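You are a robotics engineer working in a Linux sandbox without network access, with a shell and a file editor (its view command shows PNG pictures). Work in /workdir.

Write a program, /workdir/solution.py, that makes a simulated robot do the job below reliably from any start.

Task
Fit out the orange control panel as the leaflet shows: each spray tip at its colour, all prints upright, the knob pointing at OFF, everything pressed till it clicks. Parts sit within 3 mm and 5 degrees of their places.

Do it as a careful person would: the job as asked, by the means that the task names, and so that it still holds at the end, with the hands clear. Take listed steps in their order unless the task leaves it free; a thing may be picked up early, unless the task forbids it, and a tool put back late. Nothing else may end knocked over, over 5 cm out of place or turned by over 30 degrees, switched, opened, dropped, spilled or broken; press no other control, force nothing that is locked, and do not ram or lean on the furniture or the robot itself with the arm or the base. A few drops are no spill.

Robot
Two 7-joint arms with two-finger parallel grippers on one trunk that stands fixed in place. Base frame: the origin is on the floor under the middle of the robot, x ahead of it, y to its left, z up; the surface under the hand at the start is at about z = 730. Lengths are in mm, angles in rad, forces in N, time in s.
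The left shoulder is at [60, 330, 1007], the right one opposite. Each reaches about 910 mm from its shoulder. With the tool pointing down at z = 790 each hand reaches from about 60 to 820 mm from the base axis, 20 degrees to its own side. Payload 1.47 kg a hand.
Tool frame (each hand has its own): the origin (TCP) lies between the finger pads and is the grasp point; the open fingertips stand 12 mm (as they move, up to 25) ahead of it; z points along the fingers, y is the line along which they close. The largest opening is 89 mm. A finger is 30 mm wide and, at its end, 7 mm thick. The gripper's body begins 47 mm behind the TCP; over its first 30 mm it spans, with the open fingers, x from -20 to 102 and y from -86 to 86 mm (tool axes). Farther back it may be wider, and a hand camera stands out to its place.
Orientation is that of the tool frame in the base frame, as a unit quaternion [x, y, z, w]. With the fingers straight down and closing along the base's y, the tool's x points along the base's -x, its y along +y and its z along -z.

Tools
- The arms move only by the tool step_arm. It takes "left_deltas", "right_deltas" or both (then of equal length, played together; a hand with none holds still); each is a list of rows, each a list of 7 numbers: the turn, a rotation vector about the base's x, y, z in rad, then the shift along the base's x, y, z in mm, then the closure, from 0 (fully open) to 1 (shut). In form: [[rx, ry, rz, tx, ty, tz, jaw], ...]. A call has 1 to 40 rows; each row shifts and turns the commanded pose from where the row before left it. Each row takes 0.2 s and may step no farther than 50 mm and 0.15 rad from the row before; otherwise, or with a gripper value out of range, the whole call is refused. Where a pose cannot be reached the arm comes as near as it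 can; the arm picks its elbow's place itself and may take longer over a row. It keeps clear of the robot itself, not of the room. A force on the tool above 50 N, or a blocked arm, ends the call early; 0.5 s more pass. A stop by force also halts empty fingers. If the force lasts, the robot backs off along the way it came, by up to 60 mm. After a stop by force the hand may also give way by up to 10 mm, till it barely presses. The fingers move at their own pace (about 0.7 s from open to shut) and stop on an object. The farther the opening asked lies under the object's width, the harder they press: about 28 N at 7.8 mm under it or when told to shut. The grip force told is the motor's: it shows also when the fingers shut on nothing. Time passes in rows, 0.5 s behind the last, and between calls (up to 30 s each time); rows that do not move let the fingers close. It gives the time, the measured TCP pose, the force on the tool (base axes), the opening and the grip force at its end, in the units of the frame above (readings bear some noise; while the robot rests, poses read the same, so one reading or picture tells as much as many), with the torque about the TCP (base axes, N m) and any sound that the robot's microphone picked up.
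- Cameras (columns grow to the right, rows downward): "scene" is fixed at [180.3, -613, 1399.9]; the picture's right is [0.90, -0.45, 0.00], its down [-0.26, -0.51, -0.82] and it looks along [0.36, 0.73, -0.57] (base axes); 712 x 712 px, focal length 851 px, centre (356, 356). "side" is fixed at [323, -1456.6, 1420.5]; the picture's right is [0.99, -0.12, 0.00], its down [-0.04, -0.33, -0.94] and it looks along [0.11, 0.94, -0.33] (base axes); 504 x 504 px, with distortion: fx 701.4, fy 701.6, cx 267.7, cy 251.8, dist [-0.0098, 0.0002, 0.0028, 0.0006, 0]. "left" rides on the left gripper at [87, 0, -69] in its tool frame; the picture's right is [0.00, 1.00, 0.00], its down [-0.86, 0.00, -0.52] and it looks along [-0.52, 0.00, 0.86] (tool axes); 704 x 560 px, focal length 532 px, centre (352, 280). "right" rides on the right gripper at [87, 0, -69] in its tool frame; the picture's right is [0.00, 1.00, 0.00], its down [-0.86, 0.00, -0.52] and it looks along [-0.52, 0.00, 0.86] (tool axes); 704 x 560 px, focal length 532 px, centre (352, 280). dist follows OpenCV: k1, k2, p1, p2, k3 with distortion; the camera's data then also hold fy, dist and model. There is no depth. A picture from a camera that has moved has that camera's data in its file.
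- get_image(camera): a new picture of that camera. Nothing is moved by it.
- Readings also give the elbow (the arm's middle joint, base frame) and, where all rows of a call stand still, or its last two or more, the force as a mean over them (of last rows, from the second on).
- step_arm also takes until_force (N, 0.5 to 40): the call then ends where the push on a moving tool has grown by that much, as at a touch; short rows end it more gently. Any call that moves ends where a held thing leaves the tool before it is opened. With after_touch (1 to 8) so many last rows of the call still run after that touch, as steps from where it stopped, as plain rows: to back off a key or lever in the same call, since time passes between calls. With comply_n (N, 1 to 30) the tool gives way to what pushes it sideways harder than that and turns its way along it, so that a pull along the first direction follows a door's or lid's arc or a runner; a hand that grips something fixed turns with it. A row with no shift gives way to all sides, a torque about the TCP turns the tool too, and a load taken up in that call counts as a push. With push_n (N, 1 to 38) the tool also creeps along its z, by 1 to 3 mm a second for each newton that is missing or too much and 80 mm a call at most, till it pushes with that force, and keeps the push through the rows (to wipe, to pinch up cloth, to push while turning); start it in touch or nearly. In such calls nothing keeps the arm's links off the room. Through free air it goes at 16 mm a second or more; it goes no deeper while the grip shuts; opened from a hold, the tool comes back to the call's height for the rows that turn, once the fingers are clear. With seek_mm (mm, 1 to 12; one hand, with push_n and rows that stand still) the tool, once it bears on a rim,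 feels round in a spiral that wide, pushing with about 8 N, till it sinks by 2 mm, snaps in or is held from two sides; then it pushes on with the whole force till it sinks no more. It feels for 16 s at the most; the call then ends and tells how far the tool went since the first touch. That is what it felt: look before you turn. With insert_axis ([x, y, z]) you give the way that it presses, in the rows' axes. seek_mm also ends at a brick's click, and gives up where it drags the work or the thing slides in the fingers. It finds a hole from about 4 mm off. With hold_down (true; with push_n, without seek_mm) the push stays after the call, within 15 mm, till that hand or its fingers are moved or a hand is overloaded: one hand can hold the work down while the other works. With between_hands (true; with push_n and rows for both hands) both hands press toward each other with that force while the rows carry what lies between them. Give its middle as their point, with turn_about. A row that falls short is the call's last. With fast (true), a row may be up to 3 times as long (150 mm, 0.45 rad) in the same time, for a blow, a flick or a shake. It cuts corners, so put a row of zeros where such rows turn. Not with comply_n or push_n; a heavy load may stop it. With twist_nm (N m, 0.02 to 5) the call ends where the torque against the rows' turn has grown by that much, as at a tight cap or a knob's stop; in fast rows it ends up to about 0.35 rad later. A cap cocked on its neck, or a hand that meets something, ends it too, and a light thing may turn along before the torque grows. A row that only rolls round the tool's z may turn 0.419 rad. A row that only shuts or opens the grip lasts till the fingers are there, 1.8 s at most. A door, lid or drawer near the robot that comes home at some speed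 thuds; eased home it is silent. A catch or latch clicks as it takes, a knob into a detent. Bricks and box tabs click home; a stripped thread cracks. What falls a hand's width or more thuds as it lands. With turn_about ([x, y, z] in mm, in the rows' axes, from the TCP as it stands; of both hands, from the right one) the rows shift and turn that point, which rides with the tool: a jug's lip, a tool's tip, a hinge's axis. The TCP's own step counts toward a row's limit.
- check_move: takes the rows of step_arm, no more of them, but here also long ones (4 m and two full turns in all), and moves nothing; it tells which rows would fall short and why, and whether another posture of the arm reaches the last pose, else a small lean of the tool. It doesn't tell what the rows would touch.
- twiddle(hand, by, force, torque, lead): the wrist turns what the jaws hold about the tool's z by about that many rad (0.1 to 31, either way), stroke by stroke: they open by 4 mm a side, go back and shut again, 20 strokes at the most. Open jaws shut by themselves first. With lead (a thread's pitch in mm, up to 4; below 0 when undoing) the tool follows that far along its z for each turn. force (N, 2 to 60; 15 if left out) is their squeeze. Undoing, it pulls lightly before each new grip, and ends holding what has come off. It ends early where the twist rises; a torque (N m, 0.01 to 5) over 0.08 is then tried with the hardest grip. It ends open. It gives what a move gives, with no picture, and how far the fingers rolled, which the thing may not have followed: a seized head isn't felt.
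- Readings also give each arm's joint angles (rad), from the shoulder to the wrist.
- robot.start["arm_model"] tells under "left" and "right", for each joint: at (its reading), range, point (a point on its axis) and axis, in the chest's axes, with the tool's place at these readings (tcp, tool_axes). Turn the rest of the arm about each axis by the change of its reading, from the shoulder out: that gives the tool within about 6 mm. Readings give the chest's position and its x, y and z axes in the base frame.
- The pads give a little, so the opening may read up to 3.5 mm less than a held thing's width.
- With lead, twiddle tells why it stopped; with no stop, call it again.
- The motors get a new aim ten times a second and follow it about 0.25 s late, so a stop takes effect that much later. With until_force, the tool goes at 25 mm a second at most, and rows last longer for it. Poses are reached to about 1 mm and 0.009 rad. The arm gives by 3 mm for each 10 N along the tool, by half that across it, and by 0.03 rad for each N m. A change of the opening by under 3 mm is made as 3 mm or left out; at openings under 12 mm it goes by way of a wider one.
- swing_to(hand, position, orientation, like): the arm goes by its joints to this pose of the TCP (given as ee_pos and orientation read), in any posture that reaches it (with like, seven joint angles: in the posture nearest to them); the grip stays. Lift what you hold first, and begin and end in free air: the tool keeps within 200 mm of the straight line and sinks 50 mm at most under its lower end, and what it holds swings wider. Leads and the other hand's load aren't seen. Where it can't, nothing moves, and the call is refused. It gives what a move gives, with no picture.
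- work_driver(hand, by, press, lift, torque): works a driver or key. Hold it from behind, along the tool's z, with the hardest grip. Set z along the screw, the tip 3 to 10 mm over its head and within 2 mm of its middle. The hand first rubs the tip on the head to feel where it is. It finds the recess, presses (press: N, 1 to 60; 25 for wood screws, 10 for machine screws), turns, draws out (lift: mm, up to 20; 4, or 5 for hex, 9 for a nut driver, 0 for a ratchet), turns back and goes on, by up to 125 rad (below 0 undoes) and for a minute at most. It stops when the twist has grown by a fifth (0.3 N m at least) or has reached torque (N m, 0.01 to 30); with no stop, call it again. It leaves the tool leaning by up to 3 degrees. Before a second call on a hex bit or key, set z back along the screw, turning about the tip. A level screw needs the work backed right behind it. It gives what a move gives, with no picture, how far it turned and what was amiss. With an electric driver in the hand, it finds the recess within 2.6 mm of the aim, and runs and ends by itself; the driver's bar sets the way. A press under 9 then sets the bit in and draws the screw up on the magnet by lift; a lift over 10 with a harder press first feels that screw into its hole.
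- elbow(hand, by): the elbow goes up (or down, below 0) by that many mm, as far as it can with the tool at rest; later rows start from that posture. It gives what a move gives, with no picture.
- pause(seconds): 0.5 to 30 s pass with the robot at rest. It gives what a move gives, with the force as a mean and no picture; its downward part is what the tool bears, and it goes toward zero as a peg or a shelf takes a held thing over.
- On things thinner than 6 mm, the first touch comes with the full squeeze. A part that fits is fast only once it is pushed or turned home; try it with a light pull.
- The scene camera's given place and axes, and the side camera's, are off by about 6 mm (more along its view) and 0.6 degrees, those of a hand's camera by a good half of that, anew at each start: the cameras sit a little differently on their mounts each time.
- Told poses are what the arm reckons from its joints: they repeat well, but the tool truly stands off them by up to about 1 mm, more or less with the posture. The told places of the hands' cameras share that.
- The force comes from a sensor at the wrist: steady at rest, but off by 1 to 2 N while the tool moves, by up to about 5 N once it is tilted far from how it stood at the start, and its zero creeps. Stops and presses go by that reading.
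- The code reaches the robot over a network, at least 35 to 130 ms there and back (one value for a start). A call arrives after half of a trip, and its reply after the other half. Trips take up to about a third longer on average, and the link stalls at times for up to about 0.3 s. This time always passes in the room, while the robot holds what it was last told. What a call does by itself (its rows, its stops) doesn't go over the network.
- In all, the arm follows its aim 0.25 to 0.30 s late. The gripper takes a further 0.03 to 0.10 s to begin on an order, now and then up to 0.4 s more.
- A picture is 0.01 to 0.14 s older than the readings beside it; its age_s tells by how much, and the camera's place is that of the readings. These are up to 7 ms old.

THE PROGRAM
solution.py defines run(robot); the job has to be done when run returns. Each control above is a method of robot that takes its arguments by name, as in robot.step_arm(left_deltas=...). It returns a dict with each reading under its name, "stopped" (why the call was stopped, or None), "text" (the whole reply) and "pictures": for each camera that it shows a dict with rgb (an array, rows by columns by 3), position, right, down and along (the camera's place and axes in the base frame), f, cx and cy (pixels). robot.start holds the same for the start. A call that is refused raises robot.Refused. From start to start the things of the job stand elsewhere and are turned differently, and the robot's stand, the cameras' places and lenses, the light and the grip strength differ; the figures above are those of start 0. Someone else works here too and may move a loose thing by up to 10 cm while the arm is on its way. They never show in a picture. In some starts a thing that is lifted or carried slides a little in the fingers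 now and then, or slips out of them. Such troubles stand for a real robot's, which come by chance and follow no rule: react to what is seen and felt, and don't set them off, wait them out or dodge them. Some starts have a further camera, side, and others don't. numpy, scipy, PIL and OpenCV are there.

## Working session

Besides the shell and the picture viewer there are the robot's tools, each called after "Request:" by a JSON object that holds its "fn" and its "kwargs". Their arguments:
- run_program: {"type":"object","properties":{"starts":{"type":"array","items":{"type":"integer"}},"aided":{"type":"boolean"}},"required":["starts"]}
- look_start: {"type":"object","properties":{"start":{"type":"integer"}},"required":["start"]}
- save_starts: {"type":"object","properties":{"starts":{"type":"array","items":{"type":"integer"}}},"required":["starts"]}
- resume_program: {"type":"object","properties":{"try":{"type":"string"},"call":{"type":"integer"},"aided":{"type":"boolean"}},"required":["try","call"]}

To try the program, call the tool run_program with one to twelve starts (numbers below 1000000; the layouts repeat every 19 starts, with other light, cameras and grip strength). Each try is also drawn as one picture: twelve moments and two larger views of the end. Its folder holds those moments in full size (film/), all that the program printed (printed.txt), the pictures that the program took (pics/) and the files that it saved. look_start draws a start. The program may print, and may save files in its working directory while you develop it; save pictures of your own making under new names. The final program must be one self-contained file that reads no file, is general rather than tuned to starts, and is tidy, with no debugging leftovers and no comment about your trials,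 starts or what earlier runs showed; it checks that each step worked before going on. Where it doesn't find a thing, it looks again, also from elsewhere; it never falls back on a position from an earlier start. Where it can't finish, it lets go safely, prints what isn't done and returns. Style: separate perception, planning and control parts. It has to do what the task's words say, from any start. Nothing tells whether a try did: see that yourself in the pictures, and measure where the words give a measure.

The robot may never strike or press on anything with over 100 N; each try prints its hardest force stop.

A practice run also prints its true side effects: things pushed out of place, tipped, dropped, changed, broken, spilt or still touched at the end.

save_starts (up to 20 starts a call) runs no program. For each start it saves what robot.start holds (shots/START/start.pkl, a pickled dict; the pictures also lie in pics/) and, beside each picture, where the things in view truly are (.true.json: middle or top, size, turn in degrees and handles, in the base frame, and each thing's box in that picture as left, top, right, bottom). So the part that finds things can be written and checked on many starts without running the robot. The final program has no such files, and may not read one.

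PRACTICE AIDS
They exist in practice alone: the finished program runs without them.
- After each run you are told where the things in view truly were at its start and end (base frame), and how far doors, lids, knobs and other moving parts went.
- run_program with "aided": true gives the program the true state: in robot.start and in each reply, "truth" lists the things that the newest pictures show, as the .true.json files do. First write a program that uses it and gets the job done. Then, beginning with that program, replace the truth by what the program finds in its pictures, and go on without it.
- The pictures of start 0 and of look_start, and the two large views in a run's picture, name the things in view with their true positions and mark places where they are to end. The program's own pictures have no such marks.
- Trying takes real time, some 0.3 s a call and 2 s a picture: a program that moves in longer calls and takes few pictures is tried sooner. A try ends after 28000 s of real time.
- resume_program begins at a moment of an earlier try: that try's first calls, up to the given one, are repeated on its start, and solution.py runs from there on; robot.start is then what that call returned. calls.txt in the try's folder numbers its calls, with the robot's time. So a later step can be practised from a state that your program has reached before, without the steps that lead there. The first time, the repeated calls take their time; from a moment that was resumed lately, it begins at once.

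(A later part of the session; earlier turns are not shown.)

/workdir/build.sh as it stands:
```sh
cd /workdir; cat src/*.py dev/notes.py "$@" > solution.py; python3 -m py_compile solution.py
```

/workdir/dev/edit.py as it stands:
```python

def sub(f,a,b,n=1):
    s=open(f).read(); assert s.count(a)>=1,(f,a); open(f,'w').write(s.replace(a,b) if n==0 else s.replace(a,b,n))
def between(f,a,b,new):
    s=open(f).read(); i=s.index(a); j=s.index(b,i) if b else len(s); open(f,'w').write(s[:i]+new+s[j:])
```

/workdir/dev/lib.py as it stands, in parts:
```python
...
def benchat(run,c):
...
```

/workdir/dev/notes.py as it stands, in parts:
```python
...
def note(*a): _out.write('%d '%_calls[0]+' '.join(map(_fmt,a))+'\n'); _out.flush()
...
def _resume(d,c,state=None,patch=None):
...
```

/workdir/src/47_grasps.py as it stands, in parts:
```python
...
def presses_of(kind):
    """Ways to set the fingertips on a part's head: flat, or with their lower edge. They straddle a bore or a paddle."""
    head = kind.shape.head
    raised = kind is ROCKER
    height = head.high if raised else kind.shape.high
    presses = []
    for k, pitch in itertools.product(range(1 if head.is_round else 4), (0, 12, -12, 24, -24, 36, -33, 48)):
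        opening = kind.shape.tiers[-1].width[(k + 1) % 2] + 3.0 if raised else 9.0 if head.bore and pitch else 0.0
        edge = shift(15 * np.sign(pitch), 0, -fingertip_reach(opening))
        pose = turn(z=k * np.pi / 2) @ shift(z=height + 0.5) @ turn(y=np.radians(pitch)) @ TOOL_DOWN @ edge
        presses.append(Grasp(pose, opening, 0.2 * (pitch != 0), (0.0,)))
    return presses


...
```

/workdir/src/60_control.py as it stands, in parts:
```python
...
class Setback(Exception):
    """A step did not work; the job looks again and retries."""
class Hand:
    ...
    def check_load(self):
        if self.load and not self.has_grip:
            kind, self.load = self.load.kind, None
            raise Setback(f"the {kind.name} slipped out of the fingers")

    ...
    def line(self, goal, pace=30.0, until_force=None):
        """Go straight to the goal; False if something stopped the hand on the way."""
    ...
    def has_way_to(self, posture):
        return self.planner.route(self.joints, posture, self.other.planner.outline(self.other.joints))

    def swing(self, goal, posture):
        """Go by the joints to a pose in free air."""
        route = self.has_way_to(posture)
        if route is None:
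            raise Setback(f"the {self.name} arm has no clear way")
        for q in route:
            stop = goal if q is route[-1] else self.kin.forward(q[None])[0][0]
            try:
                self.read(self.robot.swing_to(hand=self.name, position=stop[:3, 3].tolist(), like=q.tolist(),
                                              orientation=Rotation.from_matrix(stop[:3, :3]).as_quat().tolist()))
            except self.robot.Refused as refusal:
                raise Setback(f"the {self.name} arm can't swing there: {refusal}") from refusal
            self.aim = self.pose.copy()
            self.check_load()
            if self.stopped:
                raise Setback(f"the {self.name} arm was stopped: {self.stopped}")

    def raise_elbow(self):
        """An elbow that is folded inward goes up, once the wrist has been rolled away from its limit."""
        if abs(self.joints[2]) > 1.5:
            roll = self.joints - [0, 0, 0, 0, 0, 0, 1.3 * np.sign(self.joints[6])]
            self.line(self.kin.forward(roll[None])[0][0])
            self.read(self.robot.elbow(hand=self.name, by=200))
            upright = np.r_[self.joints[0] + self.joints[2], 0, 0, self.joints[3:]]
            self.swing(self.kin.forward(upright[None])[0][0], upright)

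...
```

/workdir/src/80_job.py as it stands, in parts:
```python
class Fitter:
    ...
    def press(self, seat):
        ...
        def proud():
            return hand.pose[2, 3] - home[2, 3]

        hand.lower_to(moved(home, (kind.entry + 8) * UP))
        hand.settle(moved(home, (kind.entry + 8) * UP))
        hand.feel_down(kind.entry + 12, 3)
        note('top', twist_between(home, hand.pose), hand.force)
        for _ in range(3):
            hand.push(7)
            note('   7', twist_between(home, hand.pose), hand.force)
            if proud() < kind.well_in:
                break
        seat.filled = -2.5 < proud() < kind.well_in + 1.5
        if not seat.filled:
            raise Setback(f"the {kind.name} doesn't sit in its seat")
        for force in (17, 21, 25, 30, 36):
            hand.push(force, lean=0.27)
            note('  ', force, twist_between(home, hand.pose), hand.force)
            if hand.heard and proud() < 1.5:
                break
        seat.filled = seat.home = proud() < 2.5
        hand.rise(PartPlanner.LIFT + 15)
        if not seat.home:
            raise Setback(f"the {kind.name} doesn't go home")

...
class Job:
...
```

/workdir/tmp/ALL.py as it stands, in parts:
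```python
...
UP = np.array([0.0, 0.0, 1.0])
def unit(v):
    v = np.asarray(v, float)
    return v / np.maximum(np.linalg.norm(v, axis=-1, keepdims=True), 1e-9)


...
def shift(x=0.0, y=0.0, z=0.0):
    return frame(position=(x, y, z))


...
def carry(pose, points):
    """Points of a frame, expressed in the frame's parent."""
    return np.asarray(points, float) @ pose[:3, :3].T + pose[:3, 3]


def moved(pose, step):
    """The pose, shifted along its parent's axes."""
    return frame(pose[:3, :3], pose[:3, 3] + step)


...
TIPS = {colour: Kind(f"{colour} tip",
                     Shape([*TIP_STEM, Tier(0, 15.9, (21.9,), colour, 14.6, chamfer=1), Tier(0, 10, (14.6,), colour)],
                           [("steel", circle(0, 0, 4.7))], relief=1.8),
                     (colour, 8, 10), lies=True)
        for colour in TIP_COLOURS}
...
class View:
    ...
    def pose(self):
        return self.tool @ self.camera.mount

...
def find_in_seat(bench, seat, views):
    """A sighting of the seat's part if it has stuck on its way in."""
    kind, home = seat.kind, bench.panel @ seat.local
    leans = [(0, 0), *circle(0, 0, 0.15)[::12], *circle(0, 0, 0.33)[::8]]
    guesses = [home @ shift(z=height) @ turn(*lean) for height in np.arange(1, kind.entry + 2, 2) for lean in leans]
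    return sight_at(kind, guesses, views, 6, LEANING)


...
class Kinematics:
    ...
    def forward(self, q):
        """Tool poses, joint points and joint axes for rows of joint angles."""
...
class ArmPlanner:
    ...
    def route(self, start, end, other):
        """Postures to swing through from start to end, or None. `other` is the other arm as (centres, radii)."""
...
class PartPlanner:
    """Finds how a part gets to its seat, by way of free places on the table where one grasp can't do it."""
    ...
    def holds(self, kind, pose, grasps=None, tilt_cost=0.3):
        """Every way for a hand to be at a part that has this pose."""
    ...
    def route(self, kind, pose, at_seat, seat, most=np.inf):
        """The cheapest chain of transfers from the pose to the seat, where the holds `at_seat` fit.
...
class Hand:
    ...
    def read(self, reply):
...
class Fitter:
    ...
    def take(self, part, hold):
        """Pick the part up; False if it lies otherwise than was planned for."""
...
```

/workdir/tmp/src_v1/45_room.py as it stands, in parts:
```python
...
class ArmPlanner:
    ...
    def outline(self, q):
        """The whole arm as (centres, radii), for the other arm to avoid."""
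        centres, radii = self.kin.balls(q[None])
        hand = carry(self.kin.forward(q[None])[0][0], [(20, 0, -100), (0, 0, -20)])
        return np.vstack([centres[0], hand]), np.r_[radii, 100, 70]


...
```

```bash
cd /workdir && tail -n +150 runs/022*/notes.txt | cut -c1-120 | grep -v "in hand\|panel"; ls runs/022*| head -20; sed -n '448,462p' runs/022*/calls.txt | cut -c1-330; grep -c . runs/022*/calls.txt; cat src/40_kinematics.py
```

```text
976 hover [-0.4 0.0 18.8|-0.2 -0.2 0.0]
977 touch [0.5 0.3 11.5|-0.2 -0.2 0.0] [0.5 0.9 1.9] True
978 push [0.5 0.2 10.6|-0.2 -0.1 0.0] [-1.0 1.3 4.4]
979 push [0.2 0.4 7.1|-0.2 -0.4 0.0] [0.2 0.8 3.5]
993 top [0.3 -0.3 5.7|-0.0 0.0 -0.0] [-0.1 0.6 1.5]
994    7 [0.5 -0.6 4.8|-0.0 -0.1 -0.0] [-1.1 0.7 4.8]
995 HEARD snap
995    17 [0.1 -0.5 -0.9|-0.1 -0.3 -0.0] [-1.2 0.8 9.8]
996 == white tip [408.4 -34.5 741.3] [('left', -45, (2.7))]
1000 seen 0.55 [0.1 -0.0 0.0|0.0 0.0 0.4]
1003 seen 0.58 [0.1 0.1 0.0|-0.0 0.0 -0.4]
1013 grip 22.00 21.90 26.00 [0.2 1.1 0.7] [0.0 -0.4 0.3|0.0 0.1 -0.0]
1035 hover [0.1 -0.0 18.6|0.3 0.1 -0.1]
1036 touch [-0.1 0.5 13.0|0.2 0.1 -0.1] [0.2 0.5 0.8] True
1037 push [0.2 0.4 11.5|0.4 -0.0 -0.1] [-1.5 0.9 3.5]
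1038 push [-0.6 0.7 7.6|-0.1 -0.0 -0.3] [-0.3 0.5 3.7]
1039 push [-0.7 0.6 6.7|-0.1 0.1 -0.1] [-0.6 0.4 4.7]
1049 top [-0.1 -0.1 5.6|0.1 -0.1 0.2] [-0.8 0.7 1.8]
1050    7 [0.6 -0.6 5.3|-0.0 -0.4 0.0] [-0.6 0.8 4.8]
1051 HEARD snap
1051    17 [-0.4 -0.2 -0.6|-0.1 -0.5 0.0] [-1.6 1.0 10.9]
1052 == black tip [521.6 1.9 741.4] [('left', 'E0', (2.0)), ('right', -35, (2.2))]
1056 seen 0.33 [-0.6 -1.3 -0.0|-0.0 -0.2 -2.4]
1059 seen 0.40 [0.0 0.5 -0.0|-0.0 -0.1 0.1]
1070 grip 32.80 32.90 26.70 [-0.1 0.7 0.5] [-0.0 -0.4 -0.2|0.0 0.2 0.1]
1075 down [0.4 -0.6 0.2|-0.3 -0.2 0.0] True
1077 == black tip [335.4 54.4 741.0] [('right', -35, (2.2))]
1082 seen 0.60 [-1.9 -1.2 -0.0|0.1 0.1 0.5]
1085 seen 0.66 [-0.1 0.2 0.0|0.0 0.0 -0.1]
1095 grip 22.00 21.90 25.50 [-0.6 -0.2 0.7] [0.1 0.1 -0.3|0.2 -0.4 0.1]
1118 hover [0.4 -0.0 18.6|0.3 0.1 0.2]
1119 touch [-0.4 0.6 15.2|0.1 0.1 0.2] [0.3 0.5 -0.1] True
1120 push [-0.4 0.9 11.3|0.4 0.0 0.2] [-0.2 0.9 2.2]
1121 push [-0.4 0.7 6.5|0.3 -0.0 0.1] [0.1 1.3 2.1]
1135 top [0.3 -0.2 5.3|-0.2 0.2 0.0] [-0.4 -0.7 0.6]
1136    7 [0.7 0.2 4.6|0.1 -0.3 0.0] [-0.6 -1.2 4.6]
1137 HEARD snap
1137    17 [-0.2 -0.2 -1.1|0.3 -0.7 0.0] [-1.1 -1.6 10.0]
calls.txt
clutter.npz
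film
film.png
notes.txt
pics
printed.txt
solution.py
state1052.pkl
state1077.pkl
state470.pkl
state520.pkl
state569.pkl
state597.pkl
state625.pkl
state676.pkl
state729.pkl
state788.pkl
state840.pkl
state939.pkl
448 696.6 s swing_to
449 697.6 s step_arm
450 697.7 s get_image
451 699.2 s swing_to
452 700.2 s step_arm
453 700.2 s get_image
454 710.4 s swing_to
455 711.4 s step_arm
456 717.0 s swing_to
457 718.0 s step_arm
458 718.1 s get_image
459 720.1 s swing_to
460 721.0 s step_arm
461 721.1 s get_image
462 725.4 s swing_to
1139
# =============================================================================
# Planning
# =============================================================================


def box_points(xs, ys, zs, spacing):
    """Points on the surface of a box."""
    axes = [np.linspace(a, b, max(2, int(np.ceil(abs(b - a) / spacing)) + 1)) for a, b in (xs, ys, zs)]
    grid = np.stack(np.meshgrid(*axes, indexing="ij"), -1)
    skin = np.ones(grid.shape[:3], bool)
    skin[1:-1, 1:-1, 1:-1] = False
    return grid[skin]


@cache
def gripper_points(opening):
    """Outline of a hand in its tool frame: (points on the fingers, points on the rest)."""
    half, tip = opening / 2, fingertip_reach(opening)
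    finger = np.vstack([box_points((-15, 15), (half, half + 7), (tip - 36, tip), 5),
                        box_points((-10, 10), (half + 13, half + 13.5), (tip - 36, tip - 13), 6)])
    linkage = np.vstack([box_points((-15, 15), (half, half + 20), (tip - 48, tip - 35), 11),
                         box_points((-10, 10), (half + 20, half + 32), (tip - 62, tip - 48), 12),
                         box_points((-10, 10), (half + 32, half + 44), (tip - 85, tip - 62), 12)])
    mirror = np.array([1, -1, 1])
    rest = np.vstack([linkage, linkage * mirror,
                      box_points((-28, 28), (-54, 54), (-95, -45), 18),
                      box_points((-38, 38), (-54, 54), (-180, -95), 28),
                      box_points((-60, -30), (-24, 24), (-118, -76), 15),
                      carry(CAMERA_MOUNT, box_points((-16, 16), (-15, 15), (-29, 1), 15)),
                      np.linspace((38, 0, -125), (80, 0, -95), 4)])
    return np.vstack([finger, finger * mirror]), rest


class Kinematics:
    """One arm's joints, from the model that the robot reports."""

    LIMIT_MARGIN = np.array([0.3, 0.2, 0.3, 0.33, 0.4, 0.2, 0.42])
    SWIVELS = (0.0, 0.35, -0.35, 0.75, -0.75)

    def __init__(self, model, chest):
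        self.zero = np.array(model["at"], float)
        self.limits = np.array(model["range"], float)
        self.points = np.array(model["point"], float) + chest
        self.axes = unit(model["axis"])
        self.skews = np.array([np.cross(np.eye(3), axis) for axis in self.axes])
        self.tool = frame(Rotation.from_matrix(np.array(model["tool_axes"]).T).as_matrix(),
                          np.array(model["tcp"]) + chest)
        self.shoulder = self.points[0]

    def forward(self, q):
        """Tool poses, joint points and joint axes for rows of joint angles."""
        rot = np.tile(np.eye(3), (len(q), 1, 1))
        offset = np.zeros((len(q), 3))
        points, axes = [], []
        for i, skew in enumerate(self.skews):
            points.append(rot @ self.points[i] + offset)
            axes.append(rot @ self.axes[i])
            angle = (q[:, i] - self.zero[i])[:, None, None]
            rot = rot @ (np.eye(3) + np.sin(angle) * skew + (1 - np.cos(angle)) * (skew @ skew))
            offset = points[-1] - rot @ self.points[i]
        poses = np.tile(np.eye(4), (len(q), 1, 1))
        poses[:, :3, :3] = rot @ self.tool[:3, :3]
        poses[:, :3, 3] = rot @ self.tool[:3, 3] + offset
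        return poses, np.stack(points, 1), np.stack(axes, 1)

    def solve(self, poses, seeds, rounds=16, keep_swivel=True):
        """Joint angles near the seeds, and whether each is usable. The third joint sets the elbow's swivel."""
        q = np.array(seeds, float)
        for _ in range(rounds):
            now, points, axes = self.forward(q)
            spin = Rotation.from_matrix(poses[:, :3, :3] @ now[:, :3, :3].transpose(0, 2, 1)).as_rotvec()
            error = np.hstack([(poses[:, :3, 3] - now[:, :3, 3]) / 300, spin])
            if np.abs(error).max() < 2e-4:
                break
            jac = np.concatenate([np.cross(axes, now[:, None, :3, 3] - points) / 300, axes], 2)
            jac[:, 2] *= not keep_swivel
            step = jac @ np.linalg.solve(jac.transpose(0, 2, 1) @ jac + 4e-4 * np.eye(6), error[..., None])
            step = step[..., 0]
            q += step * np.minimum(1, 0.4 / np.abs(step).max(1, keepdims=True).clip(1e-9))
            q[:, 6] = wrap(q[:, 6])
        slack = np.minimum(q - self.limits[:, 0], self.limits[:, 1] - q)
        stretch = np.linalg.norm(points[:, 4] - self.shoulder, axis=1)
        return q, (np.abs(error).max(1) < 2e-3) & (slack > self.LIMIT_MARGIN).all(1) & (stretch < 638)

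    def seeds(self, poses, swivel):
        """Elbow-up starting guesses."""
        q = np.tile([0, 0.3, swivel, 1.7, 0, 1.0, 0], (len(poses), 1)).astype(float)
        wrist = poses[:, :3, 3] - 247 * poses[:, :3, 2] - self.shoulder
        q[:, 0] = np.arctan2(wrist[:, 1], wrist[:, 0]) * np.sign(self.axes[0, 2]) - swivel
        now, _, axes = self.forward(q)
        spin = Rotation.from_matrix(poses[:, :3, :3] @ now[:, :3, :3].transpose(0, 2, 1)).as_quat()
        q[:, 6] = wrap(2 * np.arctan2(spin[:, 2], spin[:, 3]) * np.sign(axes[:, 6, 2]))
        return q

    def balls(self, q):
        """Spheres that enclose the arm from the elbow to the flange: (centres, radii)."""
        poses, points, axes = self.forward(q)
        elbow, wrist, flange = points[:, 3], points[:, 4], poses[:, :3, 3] - 170 * poses[:, :3, 2]
        knuckle = poses[:, :3, 3] - 247 * poses[:, :3, 2]
        near, far = (2 * elbow + wrist) / 3, (elbow + 2 * wrist) / 3
        centres = [elbow - 30 * axes[:, 3], elbow + 65 * axes[:, 3], near + 25 * axes[:, 3],
                   far + 35 * axes[:, 5], wrist + 60 * axes[:, 5], wrist,
                   (wrist + knuckle) / 2, knuckle, (knuckle + flange) / 2, flange]
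        return np.stack(centres, 1), np.array([80, 75, 90, 85, 62, 62, 60, 55, 52, 48.0])
```

```bash
cd /workdir && sed -n '858,864p' runs/022*/calls.txt; cat > tmp/e7.py <<'E'
exec(open('dev/lib.py').read())
b,arms=benchat('022',840); k=TIPS['yellow']; seat=[s for s in b.seats if s.kind is k][0]; part=[p for p in b.loose if p.kind is k][0]
goal=b.panel@seat.local; pl=PartPlanner(arms,b,part)
r=pl.route(k,part.pose,PartPlanner(arms,b).holds(k,moved(goal,k.well_in*UP),tilt_cost=.8),goal)[0]
a=arms['left']; q0,q1=r.take.posture,r.leave.posture; print(q0,q1)
R=a.route(q0,q1,a.parked_arm); print(R)
for s,e in zip([q0]+R,R):
    P=a.kin.forward(np.linspace(s,e,11))[0][:,:3,3]; print(P.round())
    d=unit(P[-1]-P[0]); print(np.linalg.norm(np.cross(P-P[0],d),axis=1).max(), np.linalg.norm(P-np.linspace(P[0],P[-1],11),axis=1).max(), min(P[0,2],P[-1,2])-P[:,2].min())
E
python3 tmp/e7.py
```

```text
858 1379.5 s step_arm
859 1380.9 s step_arm
860 1382.3 s swing_to
861 1384.2 s swing_to
862 1391.0 s swing_to
863 1392.7 s swing_to
864 1393.6 s step_arm
[ 0.37 -0.39  0.35  2.82  1.26  0.54  1.35] [ 0.25  0.28  0.    2.47  0.18 -0.58 -0.08]
[array([ 0.43, -0.08,  0.  ,  2.04,  0.  ,  1.19,  1.32]), array([ 0.25,  0.28,  0.  ,  2.47,  0.18, -0.58, -0.08])]
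[[ 312.   64.  870.]
 [ 321.   47.  888.]
 [ 330.   36.  904.]
 [ 341.   31.  919.]
 [ 354.   32.  932.]
 [ 369.   38.  944.]
 [ 386.   50.  954.]
 [ 404.   66.  965.]
 [ 425.   88.  975.]
 [ 447.  114.  987.]
 [ 470.  144. 1000.]]
60.726951726584474 70.0106430238465 0.0
[[ 470.  144. 1000.]
 [ 498.  137.  980.]
 [ 525.  134.  962.]
 [ 549.  134.  947.]
 [ 570.  137.  934.]
 [ 589.  145.  924.]
 [ 604.  155.  915.]
 [ 616.  169.  910.]
 [ 624.  185.  907.]
 [ 628.  204.  906.]
 [ 628.  224.  907.]]
55.88774340044173 63.399941327401756 1.5162515189655323
```

```bash
cd /workdir && python3 - <<'E'
exec(open('dev/edit.py').read())
between('src/60_control.py','    def swing(self','    def raise_elbow','''    def swing_leg(self, posture, goal=None, halvings=2):
        """One swing; where the robot refuses it, the same way in halves."""
        goal = self.kin.pose_at(posture) if goal is None else goal
        try:
            self.read(self.robot.swing_to(hand=self.name, position=goal[:3, 3].tolist(), like=posture.tolist(),
                                          orientation=Rotation.from_matrix(goal[:3, :3]).as_quat().tolist()))
        except self.robot.Refused as refusal:
            note('refused', halvings, str(refusal), str(self.joints.round(2)), str(posture.round(2)))
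            if not halvings:
                raise Setback(f"the {self.name} arm can't swing there") from refusal
            self.swing_leg((self.joints + posture) / 2, None, halvings - 1)
            self.swing_leg(posture, goal, halvings - 1)
        self.aim = self.pose.copy()
        self.check_load()
        if self.stopped:
            raise Setback(f"the {self.name} arm was stopped on its way")

    def swing(self, goal, posture):
        """Go by the joints to a pose in free air."""
        route = self.has_way_to(posture)
        if route is None:
            raise Setback(f"the {self.name} arm has no clear way")
        for stop in route[:-1]:
            self.swing_leg(stop)
        self.swing_leg(posture, goal)

''')
sub('src/60_control.py','self.line(self.kin.forward(roll[None])[0][0])','self.line(self.kin.pose_at(roll))')
sub('src/60_control.py','self.swing(self.kin.forward(upright[None])[0][0], upright)','self.swing(self.kin.pose_at(upright), upright)')
sub('src/40_kinematics.py','    def solve(self','''    def pose_at(self, posture):
        return self.forward(posture[None])[0][0]

    def solve(self''')
sub('src/45_room.py','carry(self.kin.forward(q[None])[0][0], [(20','carry(self.kin.pose_at(q), [(20')
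sub('src/47_grasps.py','shift(z=height + 0.5)','shift(z=height)')
sub('src/80_job.py','-2.5 < proud() < kind.well_in + 1.5','-4 < proud() < kind.well_in + 2')
sub('src/80_job.py','if proud() < kind.well_in:','if proud() < kind.well_in + 0.5:')
sub('src/80_job.py','hand.heard and proud() < 1.5','hand.heard and proud() < 2')
E
cat > dev/exp.py <<'E'
Job.MOST_SETBACKS=0
Job.MOST_MOVES=2
_resume('022_start1',840)
E
sh build.sh dev/exp.py
```

```text
(no output)
```

Request:
{"fn": "resume_program", "kwargs": {"try": "022_start1", "call": 840}}

```text
start 1: the program ran to its end; ended at 1434 s after 52 calls; force stops 1, the hardest at 50 N; side effects: none; picture: runs/023_start1/film.png
truly, at the start (base frame, mm): control panel middle [601.0, 176.0, 753.0], turned -97.0 degrees; grommet middle [631.0, 401.0, 737.0], turned -16.0 degrees; red spray tip middle [629.0, -35.0, 750.0], turned -90.0 degrees; grommet middle [802.0, 393.0, 737.0], turned 55.0 degrees; yellow spray tip middle [315.0, 46.0, 741.0], turned -83.0 degrees; grommet middle [457.0, 457.0, 737.0], turned -33.0 degrees; green spray tip middle [673.0, -35.0, 750.0], turned -90.0 degrees; grommet middle [422.0, 402.0, 737.0], turned -82.0 degrees; white spray tip middle [408.0, -35.0, 741.0], turned -135.0 degrees; grommet middle [694.0, 443.0, 737.0], turned -144.0 degrees; black spray tip middle [521.0, 1.0, 741.0], turned 173.0 degrees; pressure gauge middle [450.0, 151.0, 743.0], turned 135.0 degrees; hour meter middle [443.0, 320.0, 742.0], turned 140.0 degrees; blue indicator middle [627.0, 447.0, 741.0], turned 179.0 degrees; rocker unit middle [577.0, 408.0, 744.0], turned -52.0 degrees; soap knob middle [405.0, 241.0, 739.0], turned -117.0 degrees
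truly, at the end (base frame, mm): control panel middle [601.0, 174.0, 753.0], turned -98.0 degrees; grommet middle [647.0, 220.0, 765.0], turned 113.0 degrees; red spray tip middle [654.0, 272.0, 772.0], turned 172.0 degrees; grommet middle [627.0, 66.0, 765.0], turned 166.0 degrees; yellow spray tip middle [647.0, 220.0, 772.0], turned 174.0 degrees; grommet middle [634.0, 117.0, 765.0], turned -58.0 degrees; green spray tip middle [640.0, 169.0, 772.0], turned 35.0 degrees; grommet middle [654.0, 272.0, 765.0], turned 103.0 degrees; white spray tip middle [408.0, -35.0, 741.0], turned -135.0 degrees; grommet middle [640.0, 169.0, 765.0], turned -29.0 degrees; black spray tip middle [521.0, 1.0, 741.0], turned 173.0 degrees; pressure gauge middle [581.0, 280.0, 762.0], turned -97.0 degrees; hour meter middle [572.0, 214.0, 761.0], turned -98.0 degrees; blue indicator middle [565.0, 163.0, 766.0], turned -118.0 degrees; rocker unit middle [559.0, 121.0, 763.0], turned -98.0 degrees; soap knob middle [553.0, 70.0, 774.0], turned -96.0 degrees
Not done: the white tip at (52, 40) on the panel; the black tip at (104, 40) on the panel.
```

```bash
cd /workdir; cut -c1-230 runs/023*/notes.txt | head -50; sed -n '838,866p' runs/023*/calls.txt
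```

```text
840 == yellow tip [314.7 46.6 740.9] [('left', 55, (2.4))]
844 seen 0.64 [-0.9 0.0 -0.1|0.4 0.1 -0.1]
847 seen 0.73 [0.5 0.2 0.3|-0.0 -0.0 -0.1]
853 grip 22.00 21.90 26.10 [0.0 1.2 1.6] [0.4 -0.1 -0.2|0.2 -0.2 0.1]
858 refused 2 it found no way there; nothing moved [ 0.48 -0.12  0.09  2.6   1.55  0.05 -0.13] [-0.06  0.07  0.31  2.66 -0.13 -0.39  0.73]
860 refused 1 it found no way there; nothing moved [ 0.33 -0.02  0.12  2.59  0.97 -0.17  0.07] [-0.06  0.07  0.31  2.66 -0.13 -0.39  0.73]
865 in hand 0.70 [0.5 -0.3 -0.6|-0.1 -0.6 -0.2] 22.00
865 panel 0.70 [-0.5 -1.0 -0.2|-0.0 0.0 -0.1]
868 in hand 0.73 [0.2 -0.0 -0.2|-0.0 -0.1 -0.1] 22.00
868 panel 0.63 [0.2 0.8 0.3|-0.0 0.0 -0.0]
871 in hand 0.74 [-0.0 0.0 0.0|-0.0 0.0 -0.1] 22.00
871 panel 0.60 [0.2 -0.1 0.0|-0.0 0.0 0.0]
873 hover [0.0 0.0 18.5|-0.0 0.1 0.3]
874 touch [0.0 0.3 14.2|-0.0 0.1 0.3] [-0.6 1.0 2.1] True
875 push [-0.3 0.0 12.0|-0.1 -0.2 0.4] [-1.2 1.3 4.5]
876 push [-0.3 0.0 11.5|-0.1 -0.3 0.3] [-1.8 1.5 6.1]
877 STOPPED stopped in row 3 (left hand): it sank and bears again, or is held from two sides; the commanded pose is now the measured one
877 seek [-0.4 0.1 6.3|-0.1 -0.7 0.4] [-1.8 1.6 7.6]
884 panel 0.61 [1.1 -0.4 -0.2|-0.0 -0.0 -0.0]
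887 top [-0.3 0.2 6.1|-0.0 0.2 0.2] [-0.1 1.0 1.7]
888    7 [1.1 -0.3 5.4|-0.1 -0.3 0.2] [-0.3 0.8 4.8]
889 HEARD snap
889    17 [-0.2 0.2 -0.4|-0.0 -0.6 0.2] [-0.8 1.2 10.3]
838 1347.5 s step_arm
839 1348.7 s step_arm
840 1350.4 s step_arm
841 1359.0 s step_arm
842 1361.2 s swing_to
843 1362.2 s step_arm
844 1362.3 s get_image
845 1366.1 s step_arm
846 1367.1 s step_arm
847 1367.1 s get_image
848 1368.8 s step_arm
849 1370.0 s step_arm
850 1371.0 s step_arm
851 1372.5 s step_arm
852 1373.9 s step_arm
853 1374.9 s step_arm
854 1376.3 s step_arm
855 1377.7 s step_arm
856 1379.1 s swing_to
857 1381.0 s swing_to
858 1382.8 s swing_to
859 1384.2 s swing_to
860 1385.6 s swing_to
861 1387.3 s swing_to
862 1388.3 s step_arm
863 1388.4 s get_image
864 1392.6 s step_arm
865 1393.6 s step_arm
866 1393.6 s get_image
```

```bash
cd /workdir && sed -i 's/halvings=2/halvings=3/' src/60_control.py && sh build.sh
```

```text
(no output)
```

Request:
{"fn": "run_program", "kwargs": {"starts": [24,25,26,27,28,29]}}

```text
start 24: the program ran to its end; ended at 1062 s after 593 calls; force stops 0; side effects: cp gauge is still touched; picture: runs/024_start24/film.png
truly, at the start (base frame, mm): control panel middle [728.0, 113.0, 753.0], turned -87.0 degrees; grommet middle [747.0, 337.0, 737.0], turned 72.0 degrees; red spray tip middle [679.0, -85.0, 750.0], turned -90.0 degrees; grommet middle [486.0, 374.0, 737.0], turned -165.0 degrees; yellow spray tip middle [379.0, -83.0, 741.0], turned 167.0 degrees; grommet middle [782.0, 384.0, 737.0], turned 178.0 degrees; green spray tip middle [772.0, -110.0, 741.0], turned 113.0 degrees; grommet middle [644.0, 392.0, 737.0], turned 25.0 degrees; white spray tip middle [588.0, -49.0, 741.0], turned -81.0 degrees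; grommet middle [477.0, 131.0, 737.0], turned 72.0 degrees; black spray tip middle [635.0, -85.0, 750.0], turned -90.0 degrees; pressure gauge middle [595.0, 302.0, 743.0], turned 116.0 degrees; hour meter middle [578.0, 30.0, 742.0], turned 36.0 degrees; blue indicator middle [433.0, 329.0, 741.0], turned 77.0 degrees; rocker unit middle [471.0, -28.0, 744.0], turned 14.0 degrees; soap knob middle [587.0, 218.0, 739.0], turned 146.0 degrees
truly, at the end (base frame, mm): control panel middle [722.0, 113.0, 753.0], turned -87.0 degrees; grommet middle [759.0, 167.0, 765.0], turned 28.0 degrees; red spray tip middle [679.0, -85.0, 750.0], turned -90.0 degrees; grommet middle [768.0, 12.0, 765.0], turned 20.0 degrees; yellow spray tip middle [379.0, -83.0, 741.0], turned 167.0 degrees; grommet middle [765.0, 64.0, 765.0], turned 73.0 degrees; green spray tip middle [772.0, -110.0, 741.0], turned 113.0 degrees; grommet middle [762.0, 116.0, 765.0], turned -109.0 degrees; white spray tip middle [588.0, -49.0, 741.0], turned -81.0 degrees; grommet middle [756.0, 219.0, 765.0], turned -121.0 degrees; black spray tip middle [635.0, -85.0, 750.0], turned -90.0 degrees; pressure gauge middle [329.0, 55.0, 857.0], turned 44.0 degrees; hour meter middle [686.0, 147.0, 761.0], turned -87.0 degrees; blue indicator middle [433.0, 329.0, 741.0], turned 77.0 degrees; rocker unit middle [471.0, -28.0, 744.0], turned 14.0 degrees; soap knob middle [587.0, 218.0, 739.0], turned 146.0 degrees
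Setback: the gauge slipped out of the fingers.
Setback: the left hand fell short.
Setback: the left arm has no clear way.
Setback: the left arm has no clear way.
Setback: the left arm has no clear way.
Setback: the left arm has no clear way.
Setback: the left arm has no clear way.
Setback: the left arm has no clear way.
Setback: the left hand fell short.
While withdrawing: the left arm has no clear way.
Not done: the gauge at (-102, -34) on the panel; the rocker at (58, -34) on the panel; the indicator at (16, -34) on the panel; the knob at (110, -34) on the panel; the red tip at (-104, 40) on the panel; the yellow tip at (-52, 40) on the panel; the green tip at (0, 40) on the panel; the white tip at (52, 40) on the panel; the black tip at (104, 40) on the panel.

start 25: the program ran to its end; ended at 1635 s after 981 calls; force stops 0; side effects: none; picture: runs/024_start25/film.png
truly, at the start (base frame, mm): control panel middle [633.0, 124.0, 753.0], turned -91.0 degrees; grommet middle [620.0, 394.0, 737.0], turned -154.0 degrees; red spray tip middle [629.0, -85.0, 750.0], turned -90.0 degrees; grommet middle [414.0, 334.0, 737.0], turned 15.0 degrees; yellow spray tip middle [483.0, -195.0, 741.0], turned 5.0 degrees; grommet middle [526.0, 366.0, 737.0], turned -111.0 degrees; green spray tip middle [744.0, -81.0, 741.0], turned -179.0 degrees; grommet middle [517.0, 440.0, 737.0], turned 123.0 degrees; white spray tip middle [422.0, -93.0, 741.0], turned -149.0 degrees; grommet middle [386.0, 251.0, 737.0], turned -62.0 degrees; black spray tip middle [592.0, -120.0, 741.0], turned 101.0 degrees; pressure gauge middle [495.0, 62.0, 743.0], turned 40.0 degrees; hour meter middle [477.0, -22.0, 742.0], turned -6.0 degrees; blue indicator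 middle [748.0, 124.0, 741.0], turned -150.0 degrees; rocker unit middle [423.0, 33.0, 744.0], turned 93.0 degrees; soap knob middle [469.0, 228.0, 739.0], turned 16.0 degrees
truly, at the end (base frame, mm): control panel middle [638.0, 121.0, 753.0], turned -91.0 degrees; grommet middle [677.0, 69.0, 765.0], turned -37.0 degrees; red spray tip middle [680.0, 225.0, 772.0], turned -166.0 degrees; grommet middle [680.0, 225.0, 765.0], turned -29.0 degrees; yellow spray tip middle [679.0, 173.0, 772.0], turned -106.0 degrees; grommet middle [678.0, 121.0, 765.0], turned 37.0 degrees; green spray tip middle [678.0, 121.0, 772.0], turned -170.0 degrees; grommet middle [676.0, 17.0, 765.0], turned -75.0 degrees; white spray tip middle [677.0, 69.0, 772.0], turned -120.0 degrees; grommet middle [679.0, 173.0, 765.0], turned -5.0 degrees; black spray tip middle [676.0, 17.0, 772.0], turned -66.0 degrees; pressure gauge middle [606.0, 224.0, 762.0], turned -92.0 degrees; hour meter middle [605.0, 158.0, 761.0], turned -91.0 degrees; blue indicator middle [604.0, 106.0, 766.0], turned 64.0 degrees; rocker unit middle [603.0, 64.0, 763.0], turned -91.0 degrees; soap knob middle [602.0, 12.0, 774.0], turned -91.0 degrees
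The panel is fitted out.

start 26: the program ran to its end; ended at 1544 s after 918 calls; force stops 1, the hardest at 50 N; side effects: none; picture: runs/024_start26/film.png
truly, at the start (base frame, mm): control panel middle [620.0, 238.0, 753.0], turned -88.0 degrees; grommet middle [447.0, 154.0, 737.0], turned 150.0 degrees; red spray tip middle [629.0, 15.0, 750.0], turned -90.0 degrees; grommet middle [740.0, 261.0, 737.0], turned -51.0 degrees; yellow spray tip middle [366.0, 44.0, 741.0], turned -155.0 degrees; grommet middle [559.0, 439.0, 737.0], turned -60.0 degrees; green spray tip middle [756.0, 56.0, 741.0], turned 136.0 degrees; grommet middle [327.0, 333.0, 737.0], turned -165.0 degrees; white spray tip middle [501.0, -80.0, 741.0], turned -127.0 degrees; grommet middle [657.0, 541.0, 737.0], turned -103.0 degrees; black spray tip middle [585.0, 15.0, 750.0], turned -90.0 degrees; pressure gauge middle [455.0, 248.0, 743.0], turned -18.0 degrees; hour meter middle [441.0, -53.0, 742.0], turned -109.0 degrees; blue indicator middle [432.0, 489.0, 741.0], turned -60.0 degrees; rocker unit middle [732.0, 133.0, 744.0], turned 1.0 degrees; soap knob middle [384.0, 285.0, 739.0], turned 14.0 degrees
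truly, at the end (base frame, mm): control panel middle [626.0, 236.0, 753.0], turned -89.0 degrees; grommet middle [664.0, 341.0, 765.0], turned 125.0 degrees; red spray tip middle [664.0, 341.0, 772.0], turned -103.0 degrees; grommet middle [666.0, 237.0, 765.0], turned 115.0 degrees; yellow spray tip middle [665.0, 289.0, 772.0], turned -148.0 degrees; grommet middle [665.0, 289.0, 765.0], turned -142.0 degrees; green spray tip middle [666.0, 237.0, 772.0], turned -155.0 degrees; grommet middle [667.0, 185.0, 765.0], turned -148.0 degrees; white spray tip middle [667.0, 185.0, 772.0], turned -179.0 degrees; grommet middle [668.0, 133.0, 765.0], turned 38.0 degrees; black spray tip middle [668.0, 133.0, 772.0], turned 95.0 degrees; pressure gauge middle [590.0, 337.0, 762.0], turned -91.0 degrees; hour meter middle [591.0, 271.0, 761.0], turned -89.0 degrees; blue indicator middle [592.0, 219.0, 766.0], turned 89.0 degrees; rocker unit middle [593.0, 177.0, 763.0], turned -89.0 degrees; soap knob middle [594.0, 125.0, 774.0], turned -89.0 degrees
The panel is fitted out.

start 27: the program ran to its end; ended at 1728 s after 1068 calls; force stops 0; side effects: none; picture: runs/024_start27/film.png
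truly, at the start (base frame, mm): control panel middle [672.0, 152.0, 753.0], turned -90.0 degrees; grommet middle [685.0, 440.0, 737.0], turned -88.0 degrees; red spray tip middle [679.0, -35.0, 750.0], turned -90.0 degrees; grommet middle [661.0, 377.0, 737.0], turned 74.0 degrees; yellow spray tip middle [471.0, -137.0, 741.0], turned 53.0 degrees; grommet middle [559.0, 298.0, 737.0], turned 48.0 degrees; green spray tip middle [835.0, -51.0, 741.0], turned 23.0 degrees; grommet middle [780.0, 294.0, 737.0], turned -53.0 degrees; white spray tip middle [514.0, 6.0, 741.0], turned -20.0 degrees; grommet middle [779.0, 405.0, 737.0], turned -7.0 degrees; black spray tip middle [635.0, -35.0, 750.0], turned -90.0 degrees; pressure gauge middle [366.0, 22.0, 743.0], turned -6.0 degrees; hour meter middle [404.0, 320.0, 742.0], turned -72.0 degrees; blue indicator middle [608.0, 492.0, 741.0], turned 57.0 degrees; rocker unit middle [783.0, 167.0, 744.0], turned 14.0 degrees; soap knob middle [535.0, 210.0, 739.0], turned 57.0 degrees
truly, at the end (base frame, mm): control panel middle [678.0, 157.0, 753.0], turned -92.0 degrees; grommet middle [714.0, 52.0, 765.0], turned -105.0 degrees; red spray tip middle [722.0, 260.0, 772.0], turned 164.0 degrees; grommet middle [720.0, 208.0, 765.0], turned -7.0 degrees; yellow spray tip middle [720.0, 208.0, 772.0], turned -168.0 degrees; grommet middle [722.0, 260.0, 765.0], turned -71.0 degrees; green spray tip middle [718.0, 156.0, 772.0], turned 178.0 degrees; grommet middle [716.0, 104.0, 765.0], turned -144.0 degrees; white spray tip middle [716.0, 104.0, 772.0], turned 177.0 degrees; grommet middle [718.0, 156.0, 765.0], turned 6.0 degrees; black spray tip middle [714.0, 52.0, 772.0], turned -80.0 degrees; pressure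 gauge middle [648.0, 261.0, 762.0], turned -92.0 degrees; hour meter middle [645.0, 195.0, 761.0], turned -92.0 degrees; blue indicator middle [643.0, 143.0, 766.0], turned 84.0 degrees; rocker unit middle [642.0, 101.0, 763.0], turned -92.0 degrees; soap knob middle [640.0, 49.0, 774.0], turned -92.0 degrees
Setback: the panel isn't where it was.
Setback: the grommet isn't where it was.
The panel is fitted out.

start 28: the program ran to its end; ended at 2398 s after 1489 calls; force stops 0; side effects: none; picture: runs/024_start28/film.png
truly, at the start (base frame, mm): control panel middle [663.0, 129.0, 753.0], turned -86.0 degrees; grommet middle [520.0, -11.0, 737.0], turned 77.0 degrees; red spray tip middle [684.0, -117.0, 741.0], turned -73.0 degrees; grommet middle [773.0, 257.0, 737.0], turned 2.0 degrees; yellow spray tip middle [415.0, 2.0, 741.0], turned 2.0 degrees; grommet middle [533.0, 111.0, 737.0], turned 118.0 degrees; green spray tip middle [780.0, -10.0, 741.0], turned 8.0 degrees; grommet middle [687.0, 326.0, 737.0], turned 164.0 degrees; white spray tip middle [590.0, -123.0, 741.0], turned 42.0 degrees; grommet middle [530.0, 318.0, 737.0], turned -139.0 degrees; black spray tip middle [633.0, -118.0, 741.0], turned -21.0 degrees; pressure gauge middle [421.0, -67.0, 743.0], turned -53.0 degrees; hour meter middle [435.0, 69.0, 742.0], turned 123.0 degrees; blue indicator middle [377.0, 302.0, 741.0], turned -180.0 degrees; rocker unit middle [435.0, 264.0, 744.0], turned -74.0 degrees; soap knob middle [526.0, 228.0, 739.0], turned -119.0 degrees
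truly, at the end (base frame, mm): control panel middle [673.0, 134.0, 753.0], turned -88.0 degrees; grommet middle [709.0, 239.0, 765.0], turned 174.0 degrees; red spray tip middle [709.0, 239.0, 772.0], turned 75.0 degrees; grommet middle [714.0, 83.0, 765.0], turned -71.0 degrees; yellow spray tip middle [711.0, 187.0, 772.0], turned -177.0 degrees; grommet middle [711.0, 187.0, 765.0], turned -179.0 degrees; green spray tip middle [780.0, -10.0, 741.0], turned 8.0 degrees; grommet middle [713.0, 135.0, 765.0], turned 143.0 degrees; white spray tip middle [714.0, 83.0, 772.0], turned 167.0 degrees; grommet middle [716.0, 31.0, 765.0], turned 54.0 degrees; black spray tip middle [716.0, 31.0, 772.0], turned -91.0 degrees; pressure gauge middle [635.0, 234.0, 762.0], turned -88.0 degrees; hour meter middle [637.0, 168.0, 761.0], turned -88.0 degrees; blue indicator middle [639.0, 116.0, 766.0], turned -102.0 degrees; rocker unit middle [641.0, 74.0, 763.0], turned -88.0 degrees; soap knob middle [642.0, 23.0, 774.0], turned -88.0 degrees
Setback: the grommet isn't where it was.
Setback: no part can be brought to the green tip at (0, 40) on the panel.
Setback: no part can be brought to the green tip at (0, 40) on the panel.
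Setback: no part can be brought to the green tip at (0, 40) on the panel.
Setback: no part can be brought to the green tip at (0, 40) on the panel.
Setback: no part can be brought to the green tip at (0, 40) on the panel.
Setback: no part can be brought to the green tip at (0, 40) on the panel.
Setback: no part can be brought to the green tip at (0, 40) on the panel.
Setback: no part can be brought to the green tip at (0, 40) on the panel.
Setback: no part can be brought to the green tip at (0, 40) on the panel.
Not done: the green tip at (0, 40) on the panel.

start 29: the program ran to its end; ended at 1667 s after 1012 calls; force stops 0; side effects: none; picture: runs/024_start29/film.png
truly, at the start (base frame, mm): control panel middle [590.0, 143.0, 753.0], turned -85.0 degrees; grommet middle [397.0, 206.0, 737.0], turned 129.0 degrees; red spray tip middle [629.0, -85.0, 750.0], turned -90.0 degrees; grommet middle [734.0, 267.0, 737.0], turned 121.0 degrees; yellow spray tip middle [466.0, 64.0, 741.0], turned 39.0 degrees; grommet middle [452.0, 123.0, 737.0], turned 60.0 degrees; green spray tip middle [747.0, -125.0, 741.0], turned -16.0 degrees; grommet middle [672.0, 383.0, 737.0], turned -170.0 degrees; white spray tip middle [515.0, -52.0, 741.0], turned -169.0 degrees; grommet middle [581.0, 450.0, 737.0], turned 53.0 degrees; black spray tip middle [685.0, -157.0, 741.0], turned 11.0 degrees; pressure gauge middle [427.0, -127.0, 743.0], turned 161.0 degrees; hour meter middle [464.0, 216.0, 742.0], turned -65.0 degrees; blue indicator middle [698.0, 428.0, 741.0], turned 10.0 degrees; rocker unit middle [495.0, 416.0, 744.0], turned -170.0 degrees; soap knob middle [416.0, -16.0, 739.0], turned -68.0 degrees
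truly, at the end (base frame, mm): control panel middle [594.0, 139.0, 753.0], turned -86.0 degrees; grommet middle [634.0, 142.0, 765.0], turned 117.0 degrees; red spray tip middle [627.0, 246.0, 772.0], turned 138.0 degrees; grommet middle [627.0, 246.0, 765.0], turned 145.0 degrees; yellow spray tip middle [631.0, 194.0, 772.0], turned -88.0 degrees; grommet middle [631.0, 194.0, 765.0], turned 56.0 degrees; green spray tip middle [634.0, 142.0, 772.0], turned -162.0 degrees; grommet middle [638.0, 90.0, 765.0], turned -122.0 degrees; white spray tip middle [638.0, 90.0, 772.0], turned 149.0 degrees; grommet middle [641.0, 38.0, 765.0], turned -167.0 degrees; black spray tip middle [641.0, 38.0, 772.0], turned -91.0 degrees; pressure gauge middle [553.0, 238.0, 762.0], turned -88.0 degrees; hour meter middle [558.0, 173.0, 761.0], turned -86.0 degrees; blue indicator middle [561.0, 121.0, 766.0], turned -101.0 degrees; rocker unit middle [564.0, 79.0, 763.0], turned -86.0 degrees; soap knob middle [568.0, 27.0, 774.0], turned -85.0 degrees
Setback: the grommet isn't where it was.
The panel is fitted out.
```

```bash
cd /workdir; ls; ls runs | tail -20; wc -l src/*; cat build.sh
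```

```text
__pycache__
build.sh
dev
pics
runs
shots
solution.py
src
start0
tmp
013_start0
014_start0
015_start0
016_start0
017_start0
018_start0
019_start0
020_start1
020_start2
020_start3
020_start4
021_start1
022_start1
023_start1
024_start24
024_start25
024_start26
024_start27
024_start28
024_start29
    93 src/10_geometry.py
   295 src/20_things.py
   197 src/30_views.py
    25 src/32_calib.py
    34 src/33_mosaic.py
   201 src/34_search.py
    83 src/35_prints.py
   100 src/36_close.py
   107 src/38_bench.py
   109 src/40_kinematics.py
   161 src/45_room.py
   241 src/47_grasps.py
   172 src/60_control.py
   100 src/70_scout.py
   318 src/80_job.py
  2236 total
cd /workdir; cat src/*.py dev/notes.py "$@" > solution.py; python3 -m py_compile solution.py
```

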